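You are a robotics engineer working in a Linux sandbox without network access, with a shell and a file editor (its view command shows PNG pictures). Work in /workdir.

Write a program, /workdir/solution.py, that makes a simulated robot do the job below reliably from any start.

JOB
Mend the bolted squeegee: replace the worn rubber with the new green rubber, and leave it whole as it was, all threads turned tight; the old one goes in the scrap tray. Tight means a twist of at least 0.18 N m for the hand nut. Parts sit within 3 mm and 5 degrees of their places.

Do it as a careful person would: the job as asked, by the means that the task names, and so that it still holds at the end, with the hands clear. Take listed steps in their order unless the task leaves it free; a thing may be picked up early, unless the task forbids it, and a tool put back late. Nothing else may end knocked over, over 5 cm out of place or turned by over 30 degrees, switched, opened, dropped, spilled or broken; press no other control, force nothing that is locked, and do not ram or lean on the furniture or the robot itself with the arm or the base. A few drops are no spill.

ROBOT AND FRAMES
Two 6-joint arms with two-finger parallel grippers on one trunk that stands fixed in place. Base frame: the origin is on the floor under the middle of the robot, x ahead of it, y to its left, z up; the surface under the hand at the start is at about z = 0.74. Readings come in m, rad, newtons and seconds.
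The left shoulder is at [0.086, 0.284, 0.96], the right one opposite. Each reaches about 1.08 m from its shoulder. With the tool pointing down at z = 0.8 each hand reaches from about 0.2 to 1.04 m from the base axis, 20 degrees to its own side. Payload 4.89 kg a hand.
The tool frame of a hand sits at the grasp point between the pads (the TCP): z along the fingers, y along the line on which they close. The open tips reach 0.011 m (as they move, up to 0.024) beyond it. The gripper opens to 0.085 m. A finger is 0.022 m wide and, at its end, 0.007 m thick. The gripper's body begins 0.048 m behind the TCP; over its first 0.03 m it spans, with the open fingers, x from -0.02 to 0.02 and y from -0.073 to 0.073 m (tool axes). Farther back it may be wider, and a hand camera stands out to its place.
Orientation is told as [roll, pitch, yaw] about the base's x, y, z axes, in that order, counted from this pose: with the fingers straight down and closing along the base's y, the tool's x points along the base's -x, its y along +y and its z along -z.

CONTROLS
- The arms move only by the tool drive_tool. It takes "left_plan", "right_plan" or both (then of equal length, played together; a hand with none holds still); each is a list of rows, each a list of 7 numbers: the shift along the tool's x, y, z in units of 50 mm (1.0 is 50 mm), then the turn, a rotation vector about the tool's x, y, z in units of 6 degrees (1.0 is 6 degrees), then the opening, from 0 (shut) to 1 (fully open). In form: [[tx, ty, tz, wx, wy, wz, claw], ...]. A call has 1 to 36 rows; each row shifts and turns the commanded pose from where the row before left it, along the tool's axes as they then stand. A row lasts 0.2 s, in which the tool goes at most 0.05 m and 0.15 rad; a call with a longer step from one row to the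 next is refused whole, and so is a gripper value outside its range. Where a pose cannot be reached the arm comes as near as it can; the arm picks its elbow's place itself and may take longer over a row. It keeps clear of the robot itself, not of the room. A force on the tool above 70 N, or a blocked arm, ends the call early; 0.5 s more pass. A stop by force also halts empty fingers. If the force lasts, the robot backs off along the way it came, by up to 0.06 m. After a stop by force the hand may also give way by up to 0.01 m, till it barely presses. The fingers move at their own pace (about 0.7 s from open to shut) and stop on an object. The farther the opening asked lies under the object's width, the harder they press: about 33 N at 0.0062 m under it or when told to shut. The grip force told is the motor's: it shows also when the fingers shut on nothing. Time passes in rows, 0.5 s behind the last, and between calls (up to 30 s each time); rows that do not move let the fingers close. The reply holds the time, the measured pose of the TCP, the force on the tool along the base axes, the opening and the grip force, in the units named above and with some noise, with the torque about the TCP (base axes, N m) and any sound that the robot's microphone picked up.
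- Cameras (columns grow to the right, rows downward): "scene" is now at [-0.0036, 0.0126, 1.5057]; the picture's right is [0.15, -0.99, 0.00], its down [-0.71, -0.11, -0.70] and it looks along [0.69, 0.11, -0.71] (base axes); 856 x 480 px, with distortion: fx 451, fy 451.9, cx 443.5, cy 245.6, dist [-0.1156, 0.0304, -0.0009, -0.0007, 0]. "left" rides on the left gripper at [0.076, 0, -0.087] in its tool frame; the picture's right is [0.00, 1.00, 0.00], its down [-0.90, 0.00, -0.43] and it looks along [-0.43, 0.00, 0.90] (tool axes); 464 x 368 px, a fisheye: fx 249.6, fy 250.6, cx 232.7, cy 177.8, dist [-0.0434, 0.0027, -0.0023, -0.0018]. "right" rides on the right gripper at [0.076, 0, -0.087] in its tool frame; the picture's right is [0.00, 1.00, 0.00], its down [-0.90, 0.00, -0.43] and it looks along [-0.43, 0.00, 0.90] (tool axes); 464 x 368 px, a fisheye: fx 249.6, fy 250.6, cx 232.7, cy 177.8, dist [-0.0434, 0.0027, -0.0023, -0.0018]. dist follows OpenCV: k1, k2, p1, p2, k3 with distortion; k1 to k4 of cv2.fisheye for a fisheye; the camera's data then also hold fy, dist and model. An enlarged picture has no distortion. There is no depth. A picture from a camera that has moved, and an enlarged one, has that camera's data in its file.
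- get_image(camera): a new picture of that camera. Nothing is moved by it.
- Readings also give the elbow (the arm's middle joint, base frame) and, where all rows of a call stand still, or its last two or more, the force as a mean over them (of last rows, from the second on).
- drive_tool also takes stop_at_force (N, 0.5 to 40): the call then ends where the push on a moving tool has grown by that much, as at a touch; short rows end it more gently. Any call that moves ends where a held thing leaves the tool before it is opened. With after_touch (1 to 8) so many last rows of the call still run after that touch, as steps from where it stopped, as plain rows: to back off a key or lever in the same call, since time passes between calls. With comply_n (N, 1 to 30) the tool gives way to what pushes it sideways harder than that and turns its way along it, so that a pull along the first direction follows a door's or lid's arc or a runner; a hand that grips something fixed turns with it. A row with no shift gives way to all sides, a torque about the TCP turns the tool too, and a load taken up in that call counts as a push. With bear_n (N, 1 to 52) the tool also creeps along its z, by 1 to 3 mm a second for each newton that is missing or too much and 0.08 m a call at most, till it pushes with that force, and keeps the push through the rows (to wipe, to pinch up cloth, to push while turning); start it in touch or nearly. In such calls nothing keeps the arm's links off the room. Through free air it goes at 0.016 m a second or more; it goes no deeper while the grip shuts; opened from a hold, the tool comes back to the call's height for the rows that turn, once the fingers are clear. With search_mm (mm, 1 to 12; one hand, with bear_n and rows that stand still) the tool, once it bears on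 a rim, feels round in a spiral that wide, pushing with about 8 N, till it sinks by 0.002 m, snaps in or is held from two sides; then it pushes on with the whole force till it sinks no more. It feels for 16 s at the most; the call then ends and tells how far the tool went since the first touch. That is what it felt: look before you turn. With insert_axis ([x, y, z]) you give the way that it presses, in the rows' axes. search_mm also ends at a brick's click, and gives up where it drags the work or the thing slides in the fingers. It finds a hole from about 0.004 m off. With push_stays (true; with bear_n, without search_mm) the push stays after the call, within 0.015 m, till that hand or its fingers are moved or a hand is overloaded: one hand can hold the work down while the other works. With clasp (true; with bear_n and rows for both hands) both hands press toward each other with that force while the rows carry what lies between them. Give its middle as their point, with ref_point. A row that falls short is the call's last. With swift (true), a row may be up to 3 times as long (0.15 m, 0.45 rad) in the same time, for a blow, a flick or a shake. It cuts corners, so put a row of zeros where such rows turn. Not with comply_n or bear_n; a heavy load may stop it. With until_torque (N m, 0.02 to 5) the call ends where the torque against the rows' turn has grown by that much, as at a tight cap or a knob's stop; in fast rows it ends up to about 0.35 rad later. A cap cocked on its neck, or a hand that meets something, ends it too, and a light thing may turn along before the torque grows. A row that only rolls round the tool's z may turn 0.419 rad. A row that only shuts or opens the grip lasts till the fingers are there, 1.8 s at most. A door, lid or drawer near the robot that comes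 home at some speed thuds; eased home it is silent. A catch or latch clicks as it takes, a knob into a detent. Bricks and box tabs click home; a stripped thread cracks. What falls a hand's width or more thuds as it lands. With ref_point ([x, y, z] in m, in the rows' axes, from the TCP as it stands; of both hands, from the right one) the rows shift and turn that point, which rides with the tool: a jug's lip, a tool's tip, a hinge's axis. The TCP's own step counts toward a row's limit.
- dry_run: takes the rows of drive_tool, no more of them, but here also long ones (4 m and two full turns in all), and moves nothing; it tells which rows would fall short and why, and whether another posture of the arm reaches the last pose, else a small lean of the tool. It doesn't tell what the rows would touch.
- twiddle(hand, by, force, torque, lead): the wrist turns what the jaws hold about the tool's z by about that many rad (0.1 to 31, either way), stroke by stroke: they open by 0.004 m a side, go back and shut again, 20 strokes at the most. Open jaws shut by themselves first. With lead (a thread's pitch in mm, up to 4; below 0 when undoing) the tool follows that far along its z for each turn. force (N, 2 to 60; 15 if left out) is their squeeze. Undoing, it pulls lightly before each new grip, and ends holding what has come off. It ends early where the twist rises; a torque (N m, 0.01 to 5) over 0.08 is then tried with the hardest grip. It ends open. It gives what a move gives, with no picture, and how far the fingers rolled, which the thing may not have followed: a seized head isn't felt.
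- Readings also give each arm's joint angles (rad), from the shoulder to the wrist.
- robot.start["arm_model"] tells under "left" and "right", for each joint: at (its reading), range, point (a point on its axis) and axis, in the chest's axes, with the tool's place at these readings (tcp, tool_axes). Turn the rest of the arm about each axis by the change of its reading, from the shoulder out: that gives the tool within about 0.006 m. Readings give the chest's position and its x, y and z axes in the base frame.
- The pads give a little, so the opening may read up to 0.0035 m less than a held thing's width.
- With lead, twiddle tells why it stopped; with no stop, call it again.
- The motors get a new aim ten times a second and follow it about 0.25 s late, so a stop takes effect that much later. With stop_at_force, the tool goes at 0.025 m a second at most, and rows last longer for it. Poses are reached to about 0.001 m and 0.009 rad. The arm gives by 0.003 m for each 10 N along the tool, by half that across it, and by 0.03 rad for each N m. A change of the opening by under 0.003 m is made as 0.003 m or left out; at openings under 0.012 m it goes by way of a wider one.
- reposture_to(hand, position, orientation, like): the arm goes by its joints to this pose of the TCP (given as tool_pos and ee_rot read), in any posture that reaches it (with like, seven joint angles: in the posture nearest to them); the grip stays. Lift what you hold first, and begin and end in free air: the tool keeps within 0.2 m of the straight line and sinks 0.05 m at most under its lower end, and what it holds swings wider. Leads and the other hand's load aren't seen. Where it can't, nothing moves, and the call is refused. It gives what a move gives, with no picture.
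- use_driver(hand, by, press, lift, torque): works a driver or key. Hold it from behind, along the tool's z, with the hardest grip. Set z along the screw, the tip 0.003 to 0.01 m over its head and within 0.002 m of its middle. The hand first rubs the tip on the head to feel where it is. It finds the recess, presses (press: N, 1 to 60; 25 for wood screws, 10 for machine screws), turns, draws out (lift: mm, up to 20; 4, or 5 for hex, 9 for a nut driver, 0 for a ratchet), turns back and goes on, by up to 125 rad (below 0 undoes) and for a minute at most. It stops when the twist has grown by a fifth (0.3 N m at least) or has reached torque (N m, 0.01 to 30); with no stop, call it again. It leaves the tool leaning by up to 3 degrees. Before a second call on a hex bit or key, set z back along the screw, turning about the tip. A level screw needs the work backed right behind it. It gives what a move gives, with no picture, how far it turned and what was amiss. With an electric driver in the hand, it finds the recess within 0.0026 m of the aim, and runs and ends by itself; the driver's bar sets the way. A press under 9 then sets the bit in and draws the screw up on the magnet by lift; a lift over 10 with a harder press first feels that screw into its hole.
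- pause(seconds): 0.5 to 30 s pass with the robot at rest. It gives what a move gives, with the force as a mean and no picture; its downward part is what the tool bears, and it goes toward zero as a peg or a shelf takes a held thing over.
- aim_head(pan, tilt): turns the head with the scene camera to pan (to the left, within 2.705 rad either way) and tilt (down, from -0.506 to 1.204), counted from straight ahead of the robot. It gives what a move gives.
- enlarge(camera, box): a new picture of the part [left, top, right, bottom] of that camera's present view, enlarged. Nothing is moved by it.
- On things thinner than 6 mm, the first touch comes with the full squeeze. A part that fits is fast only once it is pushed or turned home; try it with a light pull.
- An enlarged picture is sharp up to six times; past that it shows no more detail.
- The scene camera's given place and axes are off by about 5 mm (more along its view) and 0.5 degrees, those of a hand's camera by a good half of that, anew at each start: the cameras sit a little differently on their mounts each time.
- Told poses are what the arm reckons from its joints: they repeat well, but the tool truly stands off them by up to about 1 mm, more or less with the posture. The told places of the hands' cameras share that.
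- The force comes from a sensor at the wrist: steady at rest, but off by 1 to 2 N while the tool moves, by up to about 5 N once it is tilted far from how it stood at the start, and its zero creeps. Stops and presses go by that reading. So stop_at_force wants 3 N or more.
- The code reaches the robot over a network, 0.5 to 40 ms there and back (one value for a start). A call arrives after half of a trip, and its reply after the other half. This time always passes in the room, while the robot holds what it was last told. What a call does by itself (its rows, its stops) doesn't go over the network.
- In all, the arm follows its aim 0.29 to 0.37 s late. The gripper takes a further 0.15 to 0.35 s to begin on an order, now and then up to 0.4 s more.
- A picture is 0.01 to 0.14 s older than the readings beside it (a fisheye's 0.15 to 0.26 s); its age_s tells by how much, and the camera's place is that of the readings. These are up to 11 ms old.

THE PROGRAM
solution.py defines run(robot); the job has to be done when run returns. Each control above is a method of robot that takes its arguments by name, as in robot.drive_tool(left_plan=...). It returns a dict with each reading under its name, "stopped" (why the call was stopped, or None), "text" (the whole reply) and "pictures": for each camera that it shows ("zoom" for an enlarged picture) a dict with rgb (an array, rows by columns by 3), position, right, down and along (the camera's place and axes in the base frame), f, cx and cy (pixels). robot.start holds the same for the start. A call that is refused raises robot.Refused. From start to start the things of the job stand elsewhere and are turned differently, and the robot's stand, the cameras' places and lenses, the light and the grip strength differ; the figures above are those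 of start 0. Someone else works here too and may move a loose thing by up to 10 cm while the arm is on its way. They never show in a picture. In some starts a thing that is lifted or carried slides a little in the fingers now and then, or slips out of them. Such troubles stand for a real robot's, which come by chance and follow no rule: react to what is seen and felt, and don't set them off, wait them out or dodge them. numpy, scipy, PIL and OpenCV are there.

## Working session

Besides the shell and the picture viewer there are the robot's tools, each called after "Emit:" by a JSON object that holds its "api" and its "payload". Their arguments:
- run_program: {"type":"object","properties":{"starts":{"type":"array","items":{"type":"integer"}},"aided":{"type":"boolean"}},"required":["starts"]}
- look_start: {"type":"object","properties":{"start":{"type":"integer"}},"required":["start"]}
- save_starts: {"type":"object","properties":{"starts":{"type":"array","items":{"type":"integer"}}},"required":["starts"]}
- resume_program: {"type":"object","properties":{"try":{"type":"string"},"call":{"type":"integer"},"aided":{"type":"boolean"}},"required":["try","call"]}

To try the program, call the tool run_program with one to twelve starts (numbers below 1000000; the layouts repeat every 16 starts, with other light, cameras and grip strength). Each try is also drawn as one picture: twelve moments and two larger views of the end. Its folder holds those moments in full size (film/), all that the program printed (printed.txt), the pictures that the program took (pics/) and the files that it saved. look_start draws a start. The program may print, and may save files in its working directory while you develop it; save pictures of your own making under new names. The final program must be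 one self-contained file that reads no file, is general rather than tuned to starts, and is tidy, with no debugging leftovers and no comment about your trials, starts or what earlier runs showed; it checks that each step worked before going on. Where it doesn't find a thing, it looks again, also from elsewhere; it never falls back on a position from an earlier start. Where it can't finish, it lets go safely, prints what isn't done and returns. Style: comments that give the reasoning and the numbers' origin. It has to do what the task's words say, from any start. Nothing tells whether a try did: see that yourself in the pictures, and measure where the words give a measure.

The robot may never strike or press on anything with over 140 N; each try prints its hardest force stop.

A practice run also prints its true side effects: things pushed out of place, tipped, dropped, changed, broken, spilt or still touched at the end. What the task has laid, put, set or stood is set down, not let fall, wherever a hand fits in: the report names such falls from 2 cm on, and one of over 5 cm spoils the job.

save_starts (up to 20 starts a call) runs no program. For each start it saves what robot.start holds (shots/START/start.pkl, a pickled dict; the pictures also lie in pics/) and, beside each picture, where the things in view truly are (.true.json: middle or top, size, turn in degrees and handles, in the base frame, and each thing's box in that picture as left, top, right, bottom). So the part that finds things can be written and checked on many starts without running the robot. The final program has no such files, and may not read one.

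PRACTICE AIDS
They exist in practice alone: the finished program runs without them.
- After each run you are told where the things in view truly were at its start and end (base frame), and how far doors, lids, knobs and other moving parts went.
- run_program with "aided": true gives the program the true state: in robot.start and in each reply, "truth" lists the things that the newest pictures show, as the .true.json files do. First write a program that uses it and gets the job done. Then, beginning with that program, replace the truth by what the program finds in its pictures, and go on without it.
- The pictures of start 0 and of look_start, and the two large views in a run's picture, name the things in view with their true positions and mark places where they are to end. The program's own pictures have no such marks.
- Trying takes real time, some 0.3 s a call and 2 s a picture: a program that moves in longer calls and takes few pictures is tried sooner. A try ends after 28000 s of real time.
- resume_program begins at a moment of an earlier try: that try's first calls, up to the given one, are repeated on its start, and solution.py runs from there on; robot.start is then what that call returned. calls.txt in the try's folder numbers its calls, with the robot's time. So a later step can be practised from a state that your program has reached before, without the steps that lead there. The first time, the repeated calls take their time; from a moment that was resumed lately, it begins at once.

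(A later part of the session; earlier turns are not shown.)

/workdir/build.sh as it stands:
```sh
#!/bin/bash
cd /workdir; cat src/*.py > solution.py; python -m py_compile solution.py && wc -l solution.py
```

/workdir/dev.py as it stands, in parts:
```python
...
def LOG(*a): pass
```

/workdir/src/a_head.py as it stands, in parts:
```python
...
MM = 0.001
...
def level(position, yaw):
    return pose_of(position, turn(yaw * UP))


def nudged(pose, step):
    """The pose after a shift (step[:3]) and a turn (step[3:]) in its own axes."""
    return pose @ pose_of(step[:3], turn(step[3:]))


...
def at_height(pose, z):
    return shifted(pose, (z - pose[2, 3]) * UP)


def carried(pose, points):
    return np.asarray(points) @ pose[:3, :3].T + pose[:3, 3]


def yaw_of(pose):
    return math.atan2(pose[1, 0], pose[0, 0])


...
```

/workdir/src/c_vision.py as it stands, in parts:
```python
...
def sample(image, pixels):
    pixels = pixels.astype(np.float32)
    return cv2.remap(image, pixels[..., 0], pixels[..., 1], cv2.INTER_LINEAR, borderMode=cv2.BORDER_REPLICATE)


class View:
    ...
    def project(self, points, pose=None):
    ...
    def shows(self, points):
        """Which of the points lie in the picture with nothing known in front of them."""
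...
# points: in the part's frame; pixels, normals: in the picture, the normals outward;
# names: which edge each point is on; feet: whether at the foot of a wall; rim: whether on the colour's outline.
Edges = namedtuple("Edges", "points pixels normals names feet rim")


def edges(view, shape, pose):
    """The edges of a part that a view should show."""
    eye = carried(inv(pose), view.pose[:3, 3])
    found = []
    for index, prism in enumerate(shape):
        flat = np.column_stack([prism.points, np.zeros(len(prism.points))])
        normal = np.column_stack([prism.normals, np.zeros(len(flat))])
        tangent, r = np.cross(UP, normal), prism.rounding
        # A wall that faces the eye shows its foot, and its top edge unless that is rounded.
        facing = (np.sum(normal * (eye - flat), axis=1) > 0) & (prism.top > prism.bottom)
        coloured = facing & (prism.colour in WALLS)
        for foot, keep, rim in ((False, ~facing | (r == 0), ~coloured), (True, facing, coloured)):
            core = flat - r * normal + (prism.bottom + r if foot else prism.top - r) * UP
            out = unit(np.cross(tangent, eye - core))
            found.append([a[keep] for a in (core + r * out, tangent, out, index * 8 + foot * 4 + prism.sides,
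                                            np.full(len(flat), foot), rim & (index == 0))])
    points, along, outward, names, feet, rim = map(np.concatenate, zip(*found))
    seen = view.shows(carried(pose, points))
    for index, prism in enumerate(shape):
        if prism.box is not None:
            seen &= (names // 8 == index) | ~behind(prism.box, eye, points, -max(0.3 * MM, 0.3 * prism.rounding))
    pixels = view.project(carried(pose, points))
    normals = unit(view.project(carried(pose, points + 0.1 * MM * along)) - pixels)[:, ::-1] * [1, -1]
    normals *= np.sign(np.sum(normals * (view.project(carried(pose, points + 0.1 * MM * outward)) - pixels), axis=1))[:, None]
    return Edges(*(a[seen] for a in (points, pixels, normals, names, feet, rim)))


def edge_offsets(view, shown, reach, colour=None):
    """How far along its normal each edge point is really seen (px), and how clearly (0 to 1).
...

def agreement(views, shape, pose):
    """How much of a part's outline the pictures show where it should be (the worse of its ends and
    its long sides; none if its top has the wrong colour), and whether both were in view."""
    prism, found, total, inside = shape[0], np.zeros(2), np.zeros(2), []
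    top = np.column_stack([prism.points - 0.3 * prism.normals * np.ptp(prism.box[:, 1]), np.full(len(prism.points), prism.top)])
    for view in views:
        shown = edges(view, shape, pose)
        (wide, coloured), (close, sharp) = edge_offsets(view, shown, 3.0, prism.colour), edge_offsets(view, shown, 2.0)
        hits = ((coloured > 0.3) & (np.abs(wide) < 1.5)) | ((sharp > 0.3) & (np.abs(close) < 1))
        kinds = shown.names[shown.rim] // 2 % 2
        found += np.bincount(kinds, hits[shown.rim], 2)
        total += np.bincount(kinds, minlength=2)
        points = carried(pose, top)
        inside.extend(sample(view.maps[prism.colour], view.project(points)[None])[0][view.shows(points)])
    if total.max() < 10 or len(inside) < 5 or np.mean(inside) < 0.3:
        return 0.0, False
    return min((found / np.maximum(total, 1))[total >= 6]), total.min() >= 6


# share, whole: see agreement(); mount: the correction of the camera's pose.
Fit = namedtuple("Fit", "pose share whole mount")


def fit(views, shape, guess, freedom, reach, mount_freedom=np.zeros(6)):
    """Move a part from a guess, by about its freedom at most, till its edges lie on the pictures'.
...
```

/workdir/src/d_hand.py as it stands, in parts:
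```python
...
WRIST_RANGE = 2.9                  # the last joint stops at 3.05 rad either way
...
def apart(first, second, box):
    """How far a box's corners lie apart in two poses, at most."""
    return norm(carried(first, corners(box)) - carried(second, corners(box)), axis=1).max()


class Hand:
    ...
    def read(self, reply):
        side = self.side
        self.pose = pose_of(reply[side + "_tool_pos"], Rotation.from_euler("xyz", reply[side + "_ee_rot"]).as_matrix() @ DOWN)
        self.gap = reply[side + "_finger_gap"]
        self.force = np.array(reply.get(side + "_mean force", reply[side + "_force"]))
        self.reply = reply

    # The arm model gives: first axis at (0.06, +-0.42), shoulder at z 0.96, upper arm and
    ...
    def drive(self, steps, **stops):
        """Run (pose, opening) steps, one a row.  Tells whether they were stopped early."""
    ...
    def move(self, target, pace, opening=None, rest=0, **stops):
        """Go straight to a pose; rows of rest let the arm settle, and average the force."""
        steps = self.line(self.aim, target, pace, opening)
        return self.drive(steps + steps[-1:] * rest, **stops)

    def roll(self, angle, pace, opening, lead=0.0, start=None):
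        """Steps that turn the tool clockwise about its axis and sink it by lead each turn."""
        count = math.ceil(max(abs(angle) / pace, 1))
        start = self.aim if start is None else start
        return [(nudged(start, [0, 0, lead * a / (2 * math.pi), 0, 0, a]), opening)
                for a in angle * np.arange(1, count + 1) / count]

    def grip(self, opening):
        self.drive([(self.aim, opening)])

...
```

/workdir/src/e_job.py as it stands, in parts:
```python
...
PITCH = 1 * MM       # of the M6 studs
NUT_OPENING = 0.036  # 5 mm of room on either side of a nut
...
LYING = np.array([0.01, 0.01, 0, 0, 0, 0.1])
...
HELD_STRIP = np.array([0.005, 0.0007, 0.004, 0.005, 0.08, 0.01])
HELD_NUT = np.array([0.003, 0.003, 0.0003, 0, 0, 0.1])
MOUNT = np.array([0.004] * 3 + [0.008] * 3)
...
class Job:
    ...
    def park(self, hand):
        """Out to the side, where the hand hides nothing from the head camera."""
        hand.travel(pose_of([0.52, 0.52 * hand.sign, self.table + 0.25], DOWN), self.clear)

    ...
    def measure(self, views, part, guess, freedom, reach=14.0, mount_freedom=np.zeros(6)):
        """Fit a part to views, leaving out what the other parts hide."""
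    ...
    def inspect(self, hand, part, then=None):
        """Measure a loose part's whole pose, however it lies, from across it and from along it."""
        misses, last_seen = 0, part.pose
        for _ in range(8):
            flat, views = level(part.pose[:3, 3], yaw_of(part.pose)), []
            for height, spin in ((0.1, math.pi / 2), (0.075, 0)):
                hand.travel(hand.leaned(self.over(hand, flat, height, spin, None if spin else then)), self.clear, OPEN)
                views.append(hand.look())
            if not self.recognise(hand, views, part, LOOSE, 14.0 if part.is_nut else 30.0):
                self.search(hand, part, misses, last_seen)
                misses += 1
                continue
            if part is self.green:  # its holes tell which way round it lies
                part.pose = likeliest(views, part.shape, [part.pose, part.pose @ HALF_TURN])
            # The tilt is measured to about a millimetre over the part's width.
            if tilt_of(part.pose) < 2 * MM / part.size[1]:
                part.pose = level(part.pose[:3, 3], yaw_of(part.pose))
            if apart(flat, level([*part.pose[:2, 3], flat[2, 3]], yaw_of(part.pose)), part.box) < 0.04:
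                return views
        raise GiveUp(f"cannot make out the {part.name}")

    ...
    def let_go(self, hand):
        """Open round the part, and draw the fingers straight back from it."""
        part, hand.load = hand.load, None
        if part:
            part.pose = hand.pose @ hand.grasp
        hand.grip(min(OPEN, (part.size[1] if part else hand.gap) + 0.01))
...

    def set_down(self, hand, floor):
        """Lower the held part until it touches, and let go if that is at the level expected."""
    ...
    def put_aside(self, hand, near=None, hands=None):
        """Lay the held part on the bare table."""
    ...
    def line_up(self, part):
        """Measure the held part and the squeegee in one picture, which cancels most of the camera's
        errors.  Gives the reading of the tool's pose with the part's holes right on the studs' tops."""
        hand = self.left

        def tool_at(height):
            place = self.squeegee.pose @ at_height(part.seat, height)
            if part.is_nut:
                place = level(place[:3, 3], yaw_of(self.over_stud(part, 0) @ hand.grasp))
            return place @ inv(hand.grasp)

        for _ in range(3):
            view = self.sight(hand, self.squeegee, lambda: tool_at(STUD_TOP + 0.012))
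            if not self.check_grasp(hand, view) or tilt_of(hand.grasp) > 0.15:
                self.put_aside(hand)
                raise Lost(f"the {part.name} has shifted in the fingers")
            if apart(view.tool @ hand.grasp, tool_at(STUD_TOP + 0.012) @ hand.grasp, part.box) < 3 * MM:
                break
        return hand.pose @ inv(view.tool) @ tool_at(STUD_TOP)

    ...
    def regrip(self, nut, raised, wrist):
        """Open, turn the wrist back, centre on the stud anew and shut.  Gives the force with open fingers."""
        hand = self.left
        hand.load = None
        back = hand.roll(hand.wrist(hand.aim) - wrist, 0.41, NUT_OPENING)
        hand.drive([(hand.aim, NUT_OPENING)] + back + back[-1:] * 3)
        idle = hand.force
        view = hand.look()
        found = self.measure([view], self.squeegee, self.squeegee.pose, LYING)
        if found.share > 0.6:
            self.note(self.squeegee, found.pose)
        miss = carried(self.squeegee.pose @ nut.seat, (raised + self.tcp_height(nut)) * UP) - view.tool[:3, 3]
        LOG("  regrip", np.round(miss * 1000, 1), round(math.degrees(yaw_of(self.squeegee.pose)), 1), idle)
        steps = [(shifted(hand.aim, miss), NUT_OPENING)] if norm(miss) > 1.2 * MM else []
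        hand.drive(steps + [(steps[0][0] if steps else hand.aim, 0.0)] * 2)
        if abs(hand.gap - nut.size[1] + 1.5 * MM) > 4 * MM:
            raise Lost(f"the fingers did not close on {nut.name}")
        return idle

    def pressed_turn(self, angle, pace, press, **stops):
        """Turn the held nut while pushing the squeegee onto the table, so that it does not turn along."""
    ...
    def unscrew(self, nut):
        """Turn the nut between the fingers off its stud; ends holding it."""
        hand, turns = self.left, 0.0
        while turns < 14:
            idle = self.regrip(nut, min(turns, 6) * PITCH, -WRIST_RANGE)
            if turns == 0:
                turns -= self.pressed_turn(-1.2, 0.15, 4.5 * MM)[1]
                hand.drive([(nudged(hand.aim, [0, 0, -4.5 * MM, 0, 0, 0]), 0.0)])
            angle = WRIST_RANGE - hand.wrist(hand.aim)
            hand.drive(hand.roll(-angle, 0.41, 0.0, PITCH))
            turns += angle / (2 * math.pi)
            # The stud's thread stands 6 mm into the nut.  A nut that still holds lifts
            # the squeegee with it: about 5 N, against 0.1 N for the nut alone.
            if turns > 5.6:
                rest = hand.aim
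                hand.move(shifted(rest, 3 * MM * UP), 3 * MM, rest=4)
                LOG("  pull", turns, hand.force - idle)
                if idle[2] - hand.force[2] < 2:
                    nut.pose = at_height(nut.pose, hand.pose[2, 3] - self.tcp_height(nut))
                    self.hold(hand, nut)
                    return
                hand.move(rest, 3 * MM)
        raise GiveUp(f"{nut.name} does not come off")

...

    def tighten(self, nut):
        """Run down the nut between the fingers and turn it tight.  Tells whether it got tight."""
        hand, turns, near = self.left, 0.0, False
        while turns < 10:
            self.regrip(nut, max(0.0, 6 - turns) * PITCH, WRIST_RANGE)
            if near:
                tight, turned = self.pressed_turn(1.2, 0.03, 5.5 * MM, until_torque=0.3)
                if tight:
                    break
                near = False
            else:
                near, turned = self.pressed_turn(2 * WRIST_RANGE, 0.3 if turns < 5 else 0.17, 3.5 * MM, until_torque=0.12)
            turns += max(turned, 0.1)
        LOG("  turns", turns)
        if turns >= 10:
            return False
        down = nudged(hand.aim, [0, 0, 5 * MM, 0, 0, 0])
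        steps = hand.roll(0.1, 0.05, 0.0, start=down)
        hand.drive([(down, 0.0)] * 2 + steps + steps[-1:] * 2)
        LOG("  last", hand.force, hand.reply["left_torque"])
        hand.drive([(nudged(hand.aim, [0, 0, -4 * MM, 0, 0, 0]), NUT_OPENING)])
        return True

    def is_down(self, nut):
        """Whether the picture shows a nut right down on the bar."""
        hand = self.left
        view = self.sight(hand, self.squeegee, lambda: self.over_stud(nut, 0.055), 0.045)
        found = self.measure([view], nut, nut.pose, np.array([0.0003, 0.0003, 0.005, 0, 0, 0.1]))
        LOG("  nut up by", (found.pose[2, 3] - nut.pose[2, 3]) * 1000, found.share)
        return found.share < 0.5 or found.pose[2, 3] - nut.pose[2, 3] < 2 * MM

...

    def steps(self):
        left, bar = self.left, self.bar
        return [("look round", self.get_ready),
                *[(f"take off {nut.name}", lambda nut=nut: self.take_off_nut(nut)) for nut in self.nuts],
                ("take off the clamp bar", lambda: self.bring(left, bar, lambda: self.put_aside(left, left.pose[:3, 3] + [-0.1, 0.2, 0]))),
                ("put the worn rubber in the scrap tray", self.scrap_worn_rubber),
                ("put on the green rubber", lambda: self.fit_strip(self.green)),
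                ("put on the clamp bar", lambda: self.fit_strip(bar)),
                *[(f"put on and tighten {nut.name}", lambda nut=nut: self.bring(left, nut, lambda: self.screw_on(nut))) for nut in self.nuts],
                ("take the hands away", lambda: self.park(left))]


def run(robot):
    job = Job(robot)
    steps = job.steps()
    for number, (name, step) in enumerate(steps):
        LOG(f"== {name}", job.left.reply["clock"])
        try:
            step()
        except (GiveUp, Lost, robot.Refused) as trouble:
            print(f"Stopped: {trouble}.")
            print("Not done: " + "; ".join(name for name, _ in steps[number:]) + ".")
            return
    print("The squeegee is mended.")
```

```bash
cd /workdir && cp -r src src_019 && python - <<'EOF'
import re
def sub(path, old, new):
    s = open(path).read()
    assert s.count(old) == 1, (path, old, s.count(old))
    open(path, 'w').write(s.replace(old, new))

V='src/c_vision.py'
sub(V, '''# names: which edge each point is on; feet: whether at the foot of a wall; rim: whether on the colour's outline.
Edges = namedtuple("Edges", "points pixels normals names feet rim")''',
'''# names: which edge each point is on; feet: whether at the foot of a wall;
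# rim: whether on the outline of the part's colour; outer: whether on its silhouette.
Edges = namedtuple("Edges", "points pixels normals names feet rim outer")''')
sub(V, '''                                            np.full(len(flat), foot), rim & (index == 0))])
    points, along, outward, names, feet, rim = map(np.concatenate, zip(*found))''',
'''                                            np.full(len(flat), foot), rim & (index == 0), (facing == foot) & (index == 0))])
    points, along, outward, names, feet, rim, outer = map(np.concatenate, zip(*found))''')
sub(V, '''(points, pixels, normals, names, feet, rim)))''', '''(points, pixels, normals, names, feet, rim, outer)))''')
s = open(V).read()
a = s.index('def agreement('); b = s.index('# share, whole:')
s = s[:a] + '''def agreement(views, shape, pose):
    """How much of a part's outline the pictures show where it should be (the worse of its ends and
    its long sides; none if its top has the wrong colour), and whether both were in view.

    A mirroring wall melts into the background or into the part's top, by what it mirrors,
    so the better of the top's outline and the silhouette counts."""
    prism, found, total, inside = shape[0], np.zeros((2, 2)), np.zeros((2, 2)), []
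    top = np.column_stack([prism.points - 7 * MM * prism.normals, np.full(len(prism.points), prism.top)])
    for view in views:
        shown = edges(view, shape, pose)
        (wide, coloured), (close, sharp) = edge_offsets(view, shown, 3.0, prism.colour), edge_offsets(view, shown, 2.0)
        hits = ((coloured > 0.3) & (np.abs(wide) < 1.5)) | ((sharp > 0.3) & (np.abs(close) < 1))
        for way, outline in enumerate((shown.rim, shown.outer)):
            kinds = shown.names[outline] // 2 % 2
            found[way] += np.bincount(kinds, hits[outline], 2)
            total[way] += np.bincount(kinds, minlength=2)
        points = carried(pose, top)
        inside.extend(sample(view.maps[prism.colour], view.project(points)[None])[0][view.shows(points)])
    if total.max(axis=1).min() < 10 or len(inside) < 5 or np.mean(inside) < 0.3:
        return 0.0, False
    return np.where(total >= 6, found / np.maximum(total, 1), 1).min(axis=1).max(), total[0].min() >= 6


''' + s[b:]
open(V,'w').write(s)

H='src/d_hand.py'
sub(H, '''        self.reply = reply
''', '''        self.twist = reply[side + "_torque"][2]  # positive where a clockwise turn is resisted
        self.reply = reply
''')

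J='src/e_job.py'
sub(J, "HELD_NUT = np.array([0.003, 0.003, 0.0003, 0, 0, 0.1])", "HELD_NUT = np.array([0.003, 0.003, 0, 0, 0, 0.1])")
sub(J, '''                part.pose = level(part.pose[:3, 3], yaw_of(part.pose))
            if apart(''', '''                part.pose = level(part.pose[:3, 3], yaw_of(part.pose))
                if abs(part.pose[2, 3] - self.table) < 2.5 * MM:  # the table was felt, which is surer
                    part.pose = self.measure(views, part, at_height(part.pose, self.table), LYING, 0).pose
            if apart(''')
sub(J, '''Gives the force with open fingers."""''', '''Gives the
        upward force and the twist that the sensor reads with open fingers."""''')
sub(J, "        idle = hand.force\n", "        idle = hand.force[2], hand.twist\n")
sub(J, "            idle = self.regrip(nut, min(turns, 6) * PITCH, -WRIST_RANGE)", "            idle, _ = self.regrip(nut, min(turns, 6) * PITCH, -WRIST_RANGE)")
sub(J, '''LOG("  pull", turns, hand.force - idle)
                if idle[2] - hand.force[2] < 2:''', '''LOG("  pull", turns, hand.force[2] - idle)
                if idle - hand.force[2] < 2:''')
s = open(J).read()
a = s.index('    def tighten(self, nut):'); b = s.index('    def is_down(')
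s = s[:a] + '''    def wrench(self, nut):
        """Turn a nut that has met the bar on in small steps, reading the twist at rest after each.
        Tells whether it got tight.

        The aim is 0.3 N m: well over the 0.18 asked, and under the 0.5 at which the pads slip.
        From 0.2 on the twist rises steeply, so a nut that takes 0.3 rad more is left at that."""
        hand = self.left
        _, idle = self.regrip(nut, 0.0, WRIST_RANGE)
        hand.drive([(nudged(hand.aim, [0, 0, 5.5 * MM, 0, 0, 0]), 0.0)] * 2)
        twists = [0.0]
        while len(twists) < 30 and twists[-1] < 0.3 and sum(twist > 0.2 for twist in twists) < 6:
            hand.drive(hand.roll(0.05 if twists[-1] > 0.12 else 0.08, 0.1, 0.0) * 2)
            twists.append(hand.twist - idle)
        LOG("  wrench", np.array(twists), hand.force)
        hand.grip(NUT_OPENING)
        hand.move(nudged(hand.aim, [0, 0, -5.5 * MM, 0, 0, 0]), 3 * MM)
        return max(twists) > 0.22

    def tighten(self, nut):
        """Run down the nut between the fingers and turn it tight.  Tells whether it got tight."""
        turns = 0.0
        while turns < 10:
            self.regrip(nut, max(0.0, 6 - turns) * PITCH, WRIST_RANGE)
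            # It meets the bar after about 6 turns; slower rows there stop the wrist sooner.
            met, turned = self.pressed_turn(2 * WRIST_RANGE, 0.3 if turns < 5 else 0.17, 3.5 * MM, until_torque=0.12)
            if met and self.wrench(nut):
                return True
            turns += max(turned, 0.3)
        return False

''' + s[b:]
a = s.index('def run(robot):')
s = s[:a] + '''def run(robot):
    job = Job(robot)
    steps = job.steps()
    for number, (name, step) in enumerate(steps):
        LOG(f"== {name}", job.left.reply["clock"])
        try:
            step()
        except (GiveUp, Lost, robot.Refused) as trouble:
            print(f"Stopped: {trouble}.")
            print("Not done: " + "; ".join(name for name, _ in steps[number:]) + ".")
            job.withdraw()
            return
    print("The squeegee is mended.")
'''
s = s.replace('''    def steps(self):
''', '''    def withdraw(self):
        """Set down whatever is still held, and take the hands away."""
        for hand in (self.left, self.right):
            try:
                hand.aim = hand.pose
                try:
                    if hand.load:
                        self.put_aside(hand)
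                except (GiveUp, Lost):
                    if hand.load:
                        self.set_down(hand, self.table)
                self.let_go(hand)
                self.park(hand)
            except (GiveUp, Lost, self.robot.Refused) as trouble:
                print(f"The {hand.side} hand stays where it is: {trouble}.")

    def steps(self):
''')
open(J,'w').write(s)
EOF
./build.sh; python -c "import solution"; cat t15.py | head -50; cat dev.py; ls runs | tail -8
```

```text
1256 solution.py
from dev import *
import re,time
from scipy.optimize import least_squares
def mount_of(run,k=0):
    l=[x for x in open(run+'/printed.txt') if x.startswith('mount')][k]
    n=[float(x) for x in re.findall(r'-?\d+\.?\d*',l)]
    return pose_of(np.array(n[3:6])*MM,turn(np.radians(n[6:9])))
T={1:(.911,.569,-123),2:(.984,.442,-103),5:(.834,.498,-76),12:(.891,.414,-103)}
ims=[]
for s,t in T.items():
    run=f'runs/017_start{s}'; C=mount_of(run)
    vs=[handview(f,0.085,C) for f in sorted(glob.glob(f'{run}/pics/*_left.png'))[25:45]]
    vs=[v for v in vs if norm(v.tool[:2,3]-t[:2])<.04 and v.tool[2,3]>.825]
    P0=fit(vs,GREEN,level([t[0],t[1],.761],math.radians(t[2])),LOOSE,10).pose
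    P=P0
    for it in range(3):
        M=[]
        for v in vs:
            e=edges(v,GREEN,P); o,c=edge_offsets(v,e,2.5); c=c*(e.names>=8); M.append((e.points,e.pixels+o[:,None]*e.normals,e.normals,c))
        def res(x):
            Q=nudged(P,[x[0]*MM,x[1]*MM,x[2]*MM,0,0,x[3]*.01])
            return np.concatenate([np.sum((v.project(carried(Q,p))-q)*nn,axis=1)*c for v,(p,q,nn,c) in zip(vs,M)])
        x=least_squares(res,np.zeros(4),loss='soft_l1',f_scale=.5).x
        P=nudged(P,[x[0]*MM,x[1]*MM,x[2]*MM,0,0,x[3]*.01])
    print(s,len(vs),P0[:3,3]*1000,P[:3,3]*1000)
    for v in vs:
        e=edges(v,GREEN[:1],P); o,c=edge_offsets(v,e,4.0); out=[]
        for nm in np.unique(e.names):
            m=e.names==nm
            d=[MM,0,0] if nm%4<2 else [0,MM,0]
            scale=np.abs(np.sum((v.project(carried(P,e.points[m]+d))-e.pixels[m])*e.normals[m],axis=1))
            out.append(f"{nm}:{np.median(o[m]/scale):.2f}")
        print('    ',out)
    v=vs[-1]; c=v.project(carried(P,[[.09*np.sign(P[:3,0]@v.tool[:3,0]),0,.008]]))[0].astype(int)*5
    im=overlay(v,[(GREEN,P)],5); ims.append(im[0:600,c[0]-250:c[0]+250])
cv2.imwrite('/tmp/m.jpg',np.hstack(ims))
import json,cv2,numpy as np,glob,os
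_src=''.join(open('/workdir/src/'+f).read() for f in sorted(os.listdir('/workdir/src')) if f.endswith('.py'))
exec(compile(_src,'solution','exec'))
np.set_printoptions(precision=2,suppress=True,linewidth=200)
def loadpic(path):
    c=json.load(open(path[:-4]+'.json')); c['rgb']=cv2.imread(path)[:,:,::-1].copy(); return c
_al=unit(np.array([-0.4306,0,0.9025])); MOUNT=pose_of([0.0763,0,-0.0867],np.array([[0,1,0],np.cross(_al,[0,1,0]),_al]).T)
def handview(path,gap,C=None):
    v=View(loadpic(path),C); v.tool=v.told@inv(MOUNT); v.screens=v.gripper=[(v.tool,b) for b in gripper_boxes(gap)]; return v
def placed(shape,shift):
    s=np.array(shift)*MM
    return [p._replace(points=p.points+s[:2],bottom=p.bottom+s[2],top=p.top+s[2],box=None if p.box is None else p.box+s) for p in shape]
def overlay(v,items,k=3,crop=None):
    im=cv2.resize(v.lens['rgb'][:,:,::-1],None,fx=k,fy=k,interpolation=cv2.INTER_CUBIC)
    for shape,pose in items:
        px=edges(v,shape,pose).pixels
        for q in px: cv2.circle(im,(int(round((q[0]+.5)*k*16-8)),int(round((q[1]+.5)*k*16-8))),16,(0,255,255),-1,cv2.LINE_AA,4)
    return im

def DEBUG(*a,**k): pass
def LOG(*a): pass
017_start5
018_start1
019_start0
019_start1
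019_start2
019_start3
019_start4
019_start6
```

Emit:
{"api": "run_program", "payload": {"starts": [20,21,22,23,24,25,26,27,28,29,30,31]}}

```text
start 20: the program ran to its end; ended at 1085 s after 565 calls; force stops 0; side effects: none; picture: runs/020_start20/film.png
truly, at the start (base frame, m): squeegee handle middle [0.775, 0.12, 0.758], turned -123.0 degrees; green rubber middle [0.847, 0.402, 0.765], turned -108.0 degrees; clamp bar middle [0.751, 0.136, 0.76], turned -123.0 degrees; hand nut middle [0.793, 0.198, 0.773], turned -123.0 degrees; hand nut middle [0.751, 0.136, 0.773], turned -123.0 degrees; hand nut middle [0.71, 0.073, 0.773], turned -123.0 degrees; worn rubber middle [0.742, 0.142, 0.751], turned -123.0 degrees; scrap tray top [0.825, -0.242, 0.744], turned -96.0 degrees; spares board middle [0.847, 0.402, 0.75], turned -108.0 degrees
truly, at the end (base frame, m): squeegee handle middle [0.783, 0.117, 0.758], turned -124.0 degrees; green rubber middle [0.751, 0.139, 0.751], turned -124.0 degrees; clamp bar middle [0.759, 0.133, 0.76], turned -124.0 degrees; hand nut middle [0.801, 0.195, 0.773], turned 69.0 degrees; hand nut middle [0.76, 0.133, 0.773], turned 64.0 degrees; hand nut middle [0.718, 0.07, 0.773], turned 64.0 degrees; worn rubber middle [0.826, -0.24, 0.748], turned -95.0 degrees; scrap tray top [0.825, -0.242, 0.744], turned -96.0 degrees; folded teal t-shirt middle [0.655, -0.629, 0.792], turned -90.0 degrees; folded teal t-shirt middle [0.662, -0.623, 0.771], turned -89.0 degrees; folded teal t-shirt middle [0.654, -0.631, 0.75], turned -91.0 degrees; spares board middle [0.846, 0.402, 0.75], turned -108.0 degrees
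The squeegee is mended.

start 21: the program ran to its end; ended at 1085 s after 581 calls; force stops 0; side effects: none; picture: runs/020_start21/film.png
truly, at the start (base frame, m): squeegee handle middle [0.697, 0.201, 0.758], turned -136.0 degrees; green rubber middle [0.834, 0.498, 0.765], turned -76.0 degrees; clamp bar middle [0.677, 0.222, 0.76], turned -136.0 degrees; hand nut middle [0.731, 0.274, 0.773], turned -136.0 degrees; hand nut middle [0.677, 0.222, 0.773], turned -136.0 degrees; hand nut middle [0.623, 0.17, 0.773], turned -136.0 degrees; worn rubber middle [0.669, 0.23, 0.751], turned -136.0 degrees; scrap tray top [0.835, -0.116, 0.744], turned -88.0 degrees; scrap tray middle [0.835, -0.116, 0.755], turned -88.0 degrees
truly, at the end (base frame, m): squeegee handle middle [0.694, 0.2, 0.758], turned -134.0 degrees; green rubber middle [0.666, 0.228, 0.751], turned -134.0 degrees; clamp bar middle [0.674, 0.22, 0.76], turned -134.0 degrees; hand nut middle [0.726, 0.274, 0.773], turned 46.0 degrees; hand nut middle [0.674, 0.22, 0.773], turned 43.0 degrees; hand nut middle [0.622, 0.166, 0.773], turned 108.0 degrees; worn rubber middle [0.835, -0.118, 0.748], turned -88.0 degrees; scrap tray top [0.835, -0.116, 0.744], turned -88.0 degrees; folded teal t-shirt middle [0.655, -0.529, 0.792], turned -90.0 degrees; folded teal t-shirt middle [0.662, -0.523, 0.771], turned -89.0 degrees; folded teal t-shirt middle [0.654, -0.531, 0.75], turned -91.0 degrees; spares board middle [0.834, 0.498, 0.75], turned -76.0 degrees
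Once more: the fingers did not close on the hand nut 3.
The squeegee is mended.

start 22: the program ran to its end; ended at 1098 s after 558 calls; force stops 0; side effects: none; picture: runs/020_start22/film.png
truly, at the start (base frame, m): squeegee handle middle [0.762, 0.251, 0.758], turned -109.0 degrees; green rubber middle [0.871, 0.565, 0.765], turned -78.0 degrees; clamp bar middle [0.735, 0.26, 0.76], turned -109.0 degrees; hand nut middle [0.759, 0.331, 0.773], turned -109.0 degrees; hand nut middle [0.735, 0.26, 0.773], turned -109.0 degrees; hand nut middle [0.711, 0.189, 0.773], turned -109.0 degrees; worn rubber middle [0.724, 0.263, 0.751], turned -109.0 degrees; scrap tray top [0.88, -0.066, 0.744], turned -71.0 degrees; scrap tray middle [0.88, -0.066, 0.755], turned -71.0 degrees
truly, at the end (base frame, m): squeegee handle middle [0.77, 0.25, 0.758], turned -107.0 degrees; green rubber middle [0.732, 0.261, 0.751], turned -107.0 degrees; clamp bar middle [0.743, 0.259, 0.76], turned -107.0 degrees; hand nut middle [0.764, 0.33, 0.773], turned 91.0 degrees; hand nut middle [0.743, 0.259, 0.773], turned 83.0 degrees; hand nut middle [0.722, 0.187, 0.773], turned 78.0 degrees; worn rubber middle [0.879, -0.063, 0.748], turned -71.0 degrees; scrap tray top [0.88, -0.066, 0.744], turned -71.0 degrees; folded teal t-shirt middle [0.705, -0.479, 0.792], turned -90.0 degrees; folded teal t-shirt middle [0.712, -0.473, 0.771], turned -89.0 degrees; folded teal t-shirt middle [0.704, -0.481, 0.75], turned -91.0 degrees; spares board middle [0.871, 0.565, 0.75], turned -78.0 degrees
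The squeegee is mended.

start 23: the program ran to its end; ended at 1184 s after 606 calls; force stops 0; side effects: none; picture: runs/020_start23/film.png
truly, at the start (base frame, m): squeegee handle middle [0.837, 0.044, 0.758], turned -109.0 degrees; green rubber middle [0.908, 0.365, 0.765], turned -87.0 degrees; clamp bar middle [0.81, 0.053, 0.76], turned -109.0 degrees; hand nut middle [0.834, 0.124, 0.773], turned -109.0 degrees; hand nut middle [0.81, 0.053, 0.773], turned -109.0 degrees; hand nut middle [0.786, -0.018, 0.773], turned -109.0 degrees; worn rubber middle [0.8, 0.057, 0.751], turned -109.0 degrees; scrap tray top [0.982, -0.309, 0.744], turned -83.0 degrees; scrap tray middle [0.982, -0.309, 0.755], turned -83.0 degrees; folded teal t-shirt middle [0.755, -0.679, 0.792], turned -90.0 degrees; folded teal t-shirt middle [0.762, -0.673, 0.771], turned -89.0 degrees; folded teal t-shirt middle [0.754, -0.681, 0.75], turned -91.0 degrees
truly, at the end (base frame, m): squeegee handle middle [0.844, 0.042, 0.758], turned -106.0 degrees; green rubber middle [0.807, 0.053, 0.751], turned -106.0 degrees; clamp bar middle [0.817, 0.05, 0.76], turned -106.0 degrees; hand nut middle [0.838, 0.122, 0.773], turned 70.0 degrees; hand nut middle [0.817, 0.05, 0.773], turned -110.0 degrees; hand nut middle [0.796, -0.022, 0.773], turned -94.0 degrees; worn rubber middle [0.985, -0.312, 0.748], turned -82.0 degrees; scrap tray top [0.982, -0.309, 0.744], turned -83.0 degrees; folded teal t-shirt middle [0.755, -0.679, 0.792], turned -90.0 degrees; folded teal t-shirt middle [0.762, -0.673, 0.771], turned -89.0 degrees; folded teal t-shirt middle [0.754, -0.681, 0.75], turned -91.0 degrees
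The squeegee is mended.

start 24: the program ran to its end; ended at 1140 s after 578 calls; force stops 0; side effects: none; picture: runs/020_start24/film.png
truly, at the start (base frame, m): squeegee handle middle [0.901, 0.208, 0.758], turned -64.0 degrees; green rubber middle [0.983, 0.509, 0.765], turned -106.0 degrees; clamp bar middle [0.876, 0.195, 0.76], turned -64.0 degrees; hand nut middle [0.842, 0.263, 0.773], turned -64.0 degrees; hand nut middle [0.876, 0.195, 0.773], turned -64.0 degrees; hand nut middle [0.909, 0.128, 0.773], turned -64.0 degrees; worn rubber middle [0.866, 0.191, 0.751], turned -64.0 degrees; scrap tray top [0.995, -0.092, 0.744], turned -105.0 degrees
truly, at the end (base frame, m): squeegee handle middle [0.908, 0.221, 0.758], turned -60.0 degrees; green rubber middle [0.874, 0.201, 0.751], turned -60.0 degrees; clamp bar middle [0.883, 0.205, 0.76], turned -60.0 degrees; hand nut middle [0.845, 0.271, 0.773], turned -72.0 degrees; hand nut middle [0.883, 0.206, 0.773], turned -68.0 degrees; hand nut middle [0.921, 0.142, 0.773], turned -57.0 degrees; worn rubber middle [1.004, -0.097, 0.748], turned -105.0 degrees; scrap tray top [0.991, -0.091, 0.744], turned -106.0 degrees; folded teal t-shirt middle [0.805, -0.529, 0.792], turned -90.0 degrees; folded teal t-shirt middle [0.812, -0.523, 0.771], turned -89.0 degrees; folded teal t-shirt middle [0.804, -0.531, 0.75], turned -91.0 degrees
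The squeegee is mended.

start 25: the program ran to its end; ended at 1121 s after 576 calls; force stops 0; side effects: none; picture: runs/020_start25/film.png
truly, at the start (base frame, m): squeegee handle middle [0.733, 0.15, 0.758], turned -97.0 degrees; green rubber middle [0.94, 0.481, 0.765], turned -100.0 degrees; clamp bar middle [0.705, 0.154, 0.76], turned -97.0 degrees; hand nut middle [0.714, 0.228, 0.773], turned -97.0 degrees; hand nut middle [0.705, 0.154, 0.773], turned -97.0 degrees; hand nut middle [0.695, 0.079, 0.773], turned -97.0 degrees; worn rubber middle [0.694, 0.155, 0.751], turned -97.0 degrees; scrap tray top [0.939, -0.134, 0.744], turned -101.0 degrees
truly, at the end (base frame, m): squeegee handle middle [0.749, 0.15, 0.758], turned -89.0 degrees; green rubber middle [0.71, 0.15, 0.751], turned -88.0 degrees; clamp bar middle [0.72, 0.15, 0.76], turned -89.0 degrees; hand nut middle [0.719, 0.225, 0.773], turned 91.0 degrees; hand nut middle [0.72, 0.15, 0.773], turned -179.0 degrees; hand nut middle [0.722, 0.075, 0.773], turned -83.0 degrees; worn rubber middle [0.938, -0.137, 0.748], turned -100.0 degrees; scrap tray top [0.939, -0.134, 0.744], turned -101.0 degrees; folded teal t-shirt middle [0.705, -0.579, 0.792], turned -90.0 degrees; folded teal t-shirt middle [0.712, -0.573, 0.771], turned -89.0 degrees; folded teal t-shirt middle [0.704, -0.581, 0.75], turned -91.0 degrees
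Looking for the hand nut 2.
The squeegee is mended.

start 26: the program ran to its end; ended at 1142 s after 570 calls; force stops 0; side effects: none; picture: runs/020_start26/film.png
truly, at the start (base frame, m): squeegee handle middle [0.783, 0.102, 0.758], turned -86.0 degrees; green rubber middle [0.952, 0.454, 0.765], turned -115.0 degrees; clamp bar middle [0.754, 0.1, 0.76], turned -86.0 degrees; hand nut middle [0.749, 0.175, 0.773], turned -86.0 degrees; hand nut middle [0.754, 0.1, 0.773], turned -86.0 degrees; hand nut middle [0.76, 0.025, 0.773], turned -86.0 degrees; worn rubber middle [0.743, 0.099, 0.751], turned -86.0 degrees; scrap tray top [0.926, -0.225, 0.744], turned -99.0 degrees; spares board middle [0.952, 0.454, 0.75], turned -115.0 degrees; scrap tray middle [0.926, -0.225, 0.755], turned -99.0 degrees
truly, at the end (base frame, m): squeegee handle middle [0.785, 0.112, 0.758], turned -79.0 degrees; green rubber middle [0.746, 0.104, 0.751], turned -79.0 degrees; clamp bar middle [0.756, 0.107, 0.76], turned -79.0 degrees; hand nut middle [0.743, 0.18, 0.773], turned -70.0 degrees; hand nut middle [0.757, 0.106, 0.773], turned -73.0 degrees; hand nut middle [0.771, 0.033, 0.773], turned -75.0 degrees; worn rubber middle [0.926, -0.227, 0.748], turned -99.0 degrees; scrap tray top [0.926, -0.225, 0.744], turned -99.0 degrees; folded teal t-shirt middle [0.755, -0.629, 0.792], turned -90.0 degrees; folded teal t-shirt middle [0.762, -0.623, 0.771], turned -89.0 degrees; folded teal t-shirt middle [0.754, -0.631, 0.75], turned -91.0 degrees
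The squeegee is mended.

start 27: the program ran to its end; ended at 1138 s after 572 calls; force stops 0; side effects: none; picture: runs/020_start27/film.png
truly, at the start (base frame, m): squeegee handle middle [0.801, 0.08, 0.758], turned -108.0 degrees; green rubber middle [0.947, 0.401, 0.765], turned -73.0 degrees; clamp bar middle [0.774, 0.089, 0.76], turned -108.0 degrees; hand nut middle [0.797, 0.16, 0.773], turned -108.0 degrees; hand nut middle [0.774, 0.089, 0.773], turned -108.0 degrees; hand nut middle [0.75, 0.018, 0.773], turned -108.0 degrees; worn rubber middle [0.763, 0.092, 0.751], turned -108.0 degrees; scrap tray top [0.91, -0.24, 0.744], turned -73.0 degrees; scrap tray middle [0.91, -0.24, 0.755], turned -73.0 degrees
truly, at the end (base frame, m): squeegee handle middle [0.815, 0.088, 0.758], turned -100.0 degrees; green rubber middle [0.777, 0.095, 0.751], turned -100.0 degrees; clamp bar middle [0.787, 0.093, 0.76], turned -100.0 degrees; hand nut middle [0.8, 0.167, 0.773], turned 78.0 degrees; hand nut middle [0.787, 0.093, 0.773], turned 92.0 degrees; hand nut middle [0.773, 0.019, 0.773], turned -88.0 degrees; worn rubber middle [0.909, -0.242, 0.748], turned -73.0 degrees; scrap tray top [0.91, -0.24, 0.744], turned -73.0 degrees; folded teal t-shirt middle [0.755, -0.679, 0.792], turned -90.0 degrees; folded teal t-shirt middle [0.762, -0.673, 0.771], turned -89.0 degrees; folded teal t-shirt middle [0.754, -0.681, 0.75], turned -91.0 degrees
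The squeegee is mended.

start 28: the program ran to its end; ended at 1096 s after 569 calls; force stops 0; side effects: none; picture: runs/020_start28/film.png
truly, at the start (base frame, m): squeegee handle middle [0.842, 0.129, 0.758], turned -38.0 degrees; green rubber middle [0.891, 0.414, 0.765], turned -103.0 degrees; clamp bar middle [0.825, 0.106, 0.76], turned -38.0 degrees; hand nut middle [0.765, 0.152, 0.773], turned -38.0 degrees; hand nut middle [0.825, 0.106, 0.773], turned -38.0 degrees; hand nut middle [0.884, 0.06, 0.773], turned -38.0 degrees; worn rubber middle [0.818, 0.097, 0.751], turned -38.0 degrees; scrap tray top [0.9, -0.208, 0.744], turned -96.0 degrees; scrap tray middle [0.9, -0.208, 0.755], turned -96.0 degrees; spares board middle [0.891, 0.414, 0.75], turned -103.0 degrees
truly, at the end (base frame, m): squeegee handle middle [0.843, 0.133, 0.758], turned -36.0 degrees; green rubber middle [0.821, 0.101, 0.751], turned -35.0 degrees; clamp bar middle [0.827, 0.11, 0.76], turned -35.0 degrees; hand nut middle [0.766, 0.154, 0.773], turned -24.0 degrees; hand nut middle [0.827, 0.11, 0.773], turned -17.0 degrees; hand nut middle [0.888, 0.066, 0.773], turned -16.0 degrees; worn rubber middle [0.902, -0.209, 0.748], turned -95.0 degrees; scrap tray top [0.9, -0.208, 0.744], turned -96.0 degrees; folded teal t-shirt middle [0.655, -0.629, 0.792], turned -90.0 degrees; folded teal t-shirt middle [0.662, -0.623, 0.771], turned -89.0 degrees; folded teal t-shirt middle [0.654, -0.631, 0.75], turned -91.0 degrees
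Looking for the scrap tray.
The squeegee is mended.

start 29: the program ran to its end; ended at 1115 s after 583 calls; force stops 0; side effects: none; picture: runs/020_start29/film.png
truly, at the start (base frame, m): squeegee handle middle [0.784, 0.157, 0.758], turned -131.0 degrees; green rubber middle [0.89, 0.46, 0.765], turned -98.0 degrees; clamp bar middle [0.763, 0.175, 0.76], turned -131.0 degrees; hand nut middle [0.812, 0.232, 0.773], turned -131.0 degrees; hand nut middle [0.763, 0.175, 0.773], turned -131.0 degrees; hand nut middle [0.713, 0.119, 0.773], turned -131.0 degrees; worn rubber middle [0.755, 0.183, 0.751], turned -131.0 degrees; scrap tray top [0.855, -0.161, 0.744], turned -78.0 degrees; spares board middle [0.89, 0.46, 0.75], turned -98.0 degrees; scrap tray middle [0.855, -0.161, 0.755], turned -78.0 degrees
truly, at the end (base frame, m): squeegee handle middle [0.79, 0.158, 0.758], turned -129.0 degrees; green rubber middle [0.759, 0.182, 0.751], turned -129.0 degrees; clamp bar middle [0.768, 0.175, 0.76], turned -129.0 degrees; hand nut middle [0.815, 0.234, 0.773], turned 63.0 degrees; hand nut middle [0.767, 0.176, 0.773], turned 54.0 degrees; hand nut middle [0.72, 0.117, 0.773], turned 51.0 degrees; worn rubber middle [0.857, -0.162, 0.748], turned -78.0 degrees; scrap tray top [0.855, -0.161, 0.744], turned -78.0 degrees; folded teal t-shirt middle [0.705, -0.579, 0.792], turned -90.0 degrees; folded teal t-shirt middle [0.712, -0.573, 0.771], turned -89.0 degrees; folded teal t-shirt middle [0.704, -0.581, 0.75], turned -91.0 degrees; spares board middle [0.892, 0.46, 0.75], turned -98.0 degrees
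Once more: the worn rubber slipped out of the fingers.
Once more: the green rubber slipped out of the fingers.
The squeegee is mended.

start 30: the program ran to its end; ended at 1188 s after 610 calls; force stops 0; side effects: none; picture: runs/020_start30/film.png
truly, at the start (base frame, m): squeegee handle middle [0.888, 0.199, 0.758], turned -85.0 degrees; green rubber middle [0.805, 0.475, 0.765], turned -87.0 degrees; clamp bar middle [0.86, 0.197, 0.76], turned -85.0 degrees; hand nut middle [0.854, 0.272, 0.773], turned -85.0 degrees; hand nut middle [0.86, 0.197, 0.773], turned -85.0 degrees; hand nut middle [0.866, 0.122, 0.773], turned -85.0 degrees; worn rubber middle [0.849, 0.196, 0.751], turned -85.0 degrees; scrap tray top [0.843, -0.104, 0.744], turned -95.0 degrees; spares board middle [0.805, 0.475, 0.75], turned -87.0 degrees; scrap tray middle [0.843, -0.104, 0.755], turned -95.0 degrees; folded teal t-shirt middle [0.655, -0.529, 0.792], turned -90.0 degrees; folded teal t-shirt middle [0.662, -0.523, 0.771], turned -89.0 degrees
truly, at the end (base frame, m): squeegee handle middle [0.899, 0.206, 0.758], turned -77.0 degrees; green rubber middle [0.861, 0.198, 0.751], turned -77.0 degrees; clamp bar middle [0.871, 0.199, 0.76], turned -77.0 degrees; hand nut middle [0.855, 0.273, 0.773], turned -65.0 degrees; hand nut middle [0.872, 0.199, 0.773], turned -66.0 degrees; hand nut middle [0.889, 0.126, 0.773], turned -76.0 degrees; worn rubber middle [0.846, -0.096, 0.748], turned -95.0 degrees; scrap tray top [0.843, -0.104, 0.744], turned -95.0 degrees; folded teal t-shirt middle [0.655, -0.529, 0.792], turned -90.0 degrees; folded teal t-shirt middle [0.662, -0.523, 0.771], turned -89.0 degrees; folded teal t-shirt middle [0.654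, -0.531, 0.75], turned -91.0 degrees; spares board middle [0.805, 0.475, 0.75], turned -87.0 degrees
The squeegee is mended.

start 31: the program ran to its end; ended at 1082 s after 571 calls; force stops 0; side effects: none; picture: runs/020_start31/film.png
truly, at the start (base frame, m): squeegee handle middle [0.815, 0.215, 0.758], turned -137.0 degrees; green rubber middle [0.848, 0.57, 0.765], turned -112.0 degrees; clamp bar middle [0.796, 0.236, 0.76], turned -137.0 degrees; hand nut middle [0.851, 0.287, 0.773], turned -137.0 degrees; hand nut middle [0.796, 0.236, 0.773], turned -137.0 degrees; hand nut middle [0.741, 0.184, 0.773], turned -137.0 degrees; worn rubber middle [0.788, 0.244, 0.751], turned -137.0 degrees; scrap tray top [0.9, -0.121, 0.744], turned -92.0 degrees; scrap tray middle [0.9, -0.121, 0.755], turned -92.0 degrees; spares board middle [0.848, 0.57, 0.75], turned -112.0 degrees
truly, at the end (base frame, m): squeegee handle middle [0.813, 0.215, 0.758], turned -132.0 degrees; green rubber middle [0.784, 0.242, 0.751], turned -132.0 degrees; clamp bar middle [0.791, 0.234, 0.76], turned -132.0 degrees; hand nut middle [0.842, 0.29, 0.773], turned 57.0 degrees; hand nut middle [0.792, 0.234, 0.773], turned 56.0 degrees; hand nut middle [0.741, 0.179, 0.773], turned 48.0 degrees; worn rubber middle [0.901, -0.113, 0.748], turned -91.0 degrees; scrap tray top [0.9, -0.121, 0.744], turned -92.0 degrees; folded teal t-shirt middle [0.655, -0.529, 0.792], turned -90.0 degrees; folded teal t-shirt middle [0.662, -0.523, 0.771], turned -89.0 degrees; folded teal t-shirt middle [0.654, -0.531, 0.75], turned -91.0 degrees; spares board middle [0.848, 0.57, 0.75], turned -112.0 degrees
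Looking for the scrap tray.
The squeegee is mended.
```

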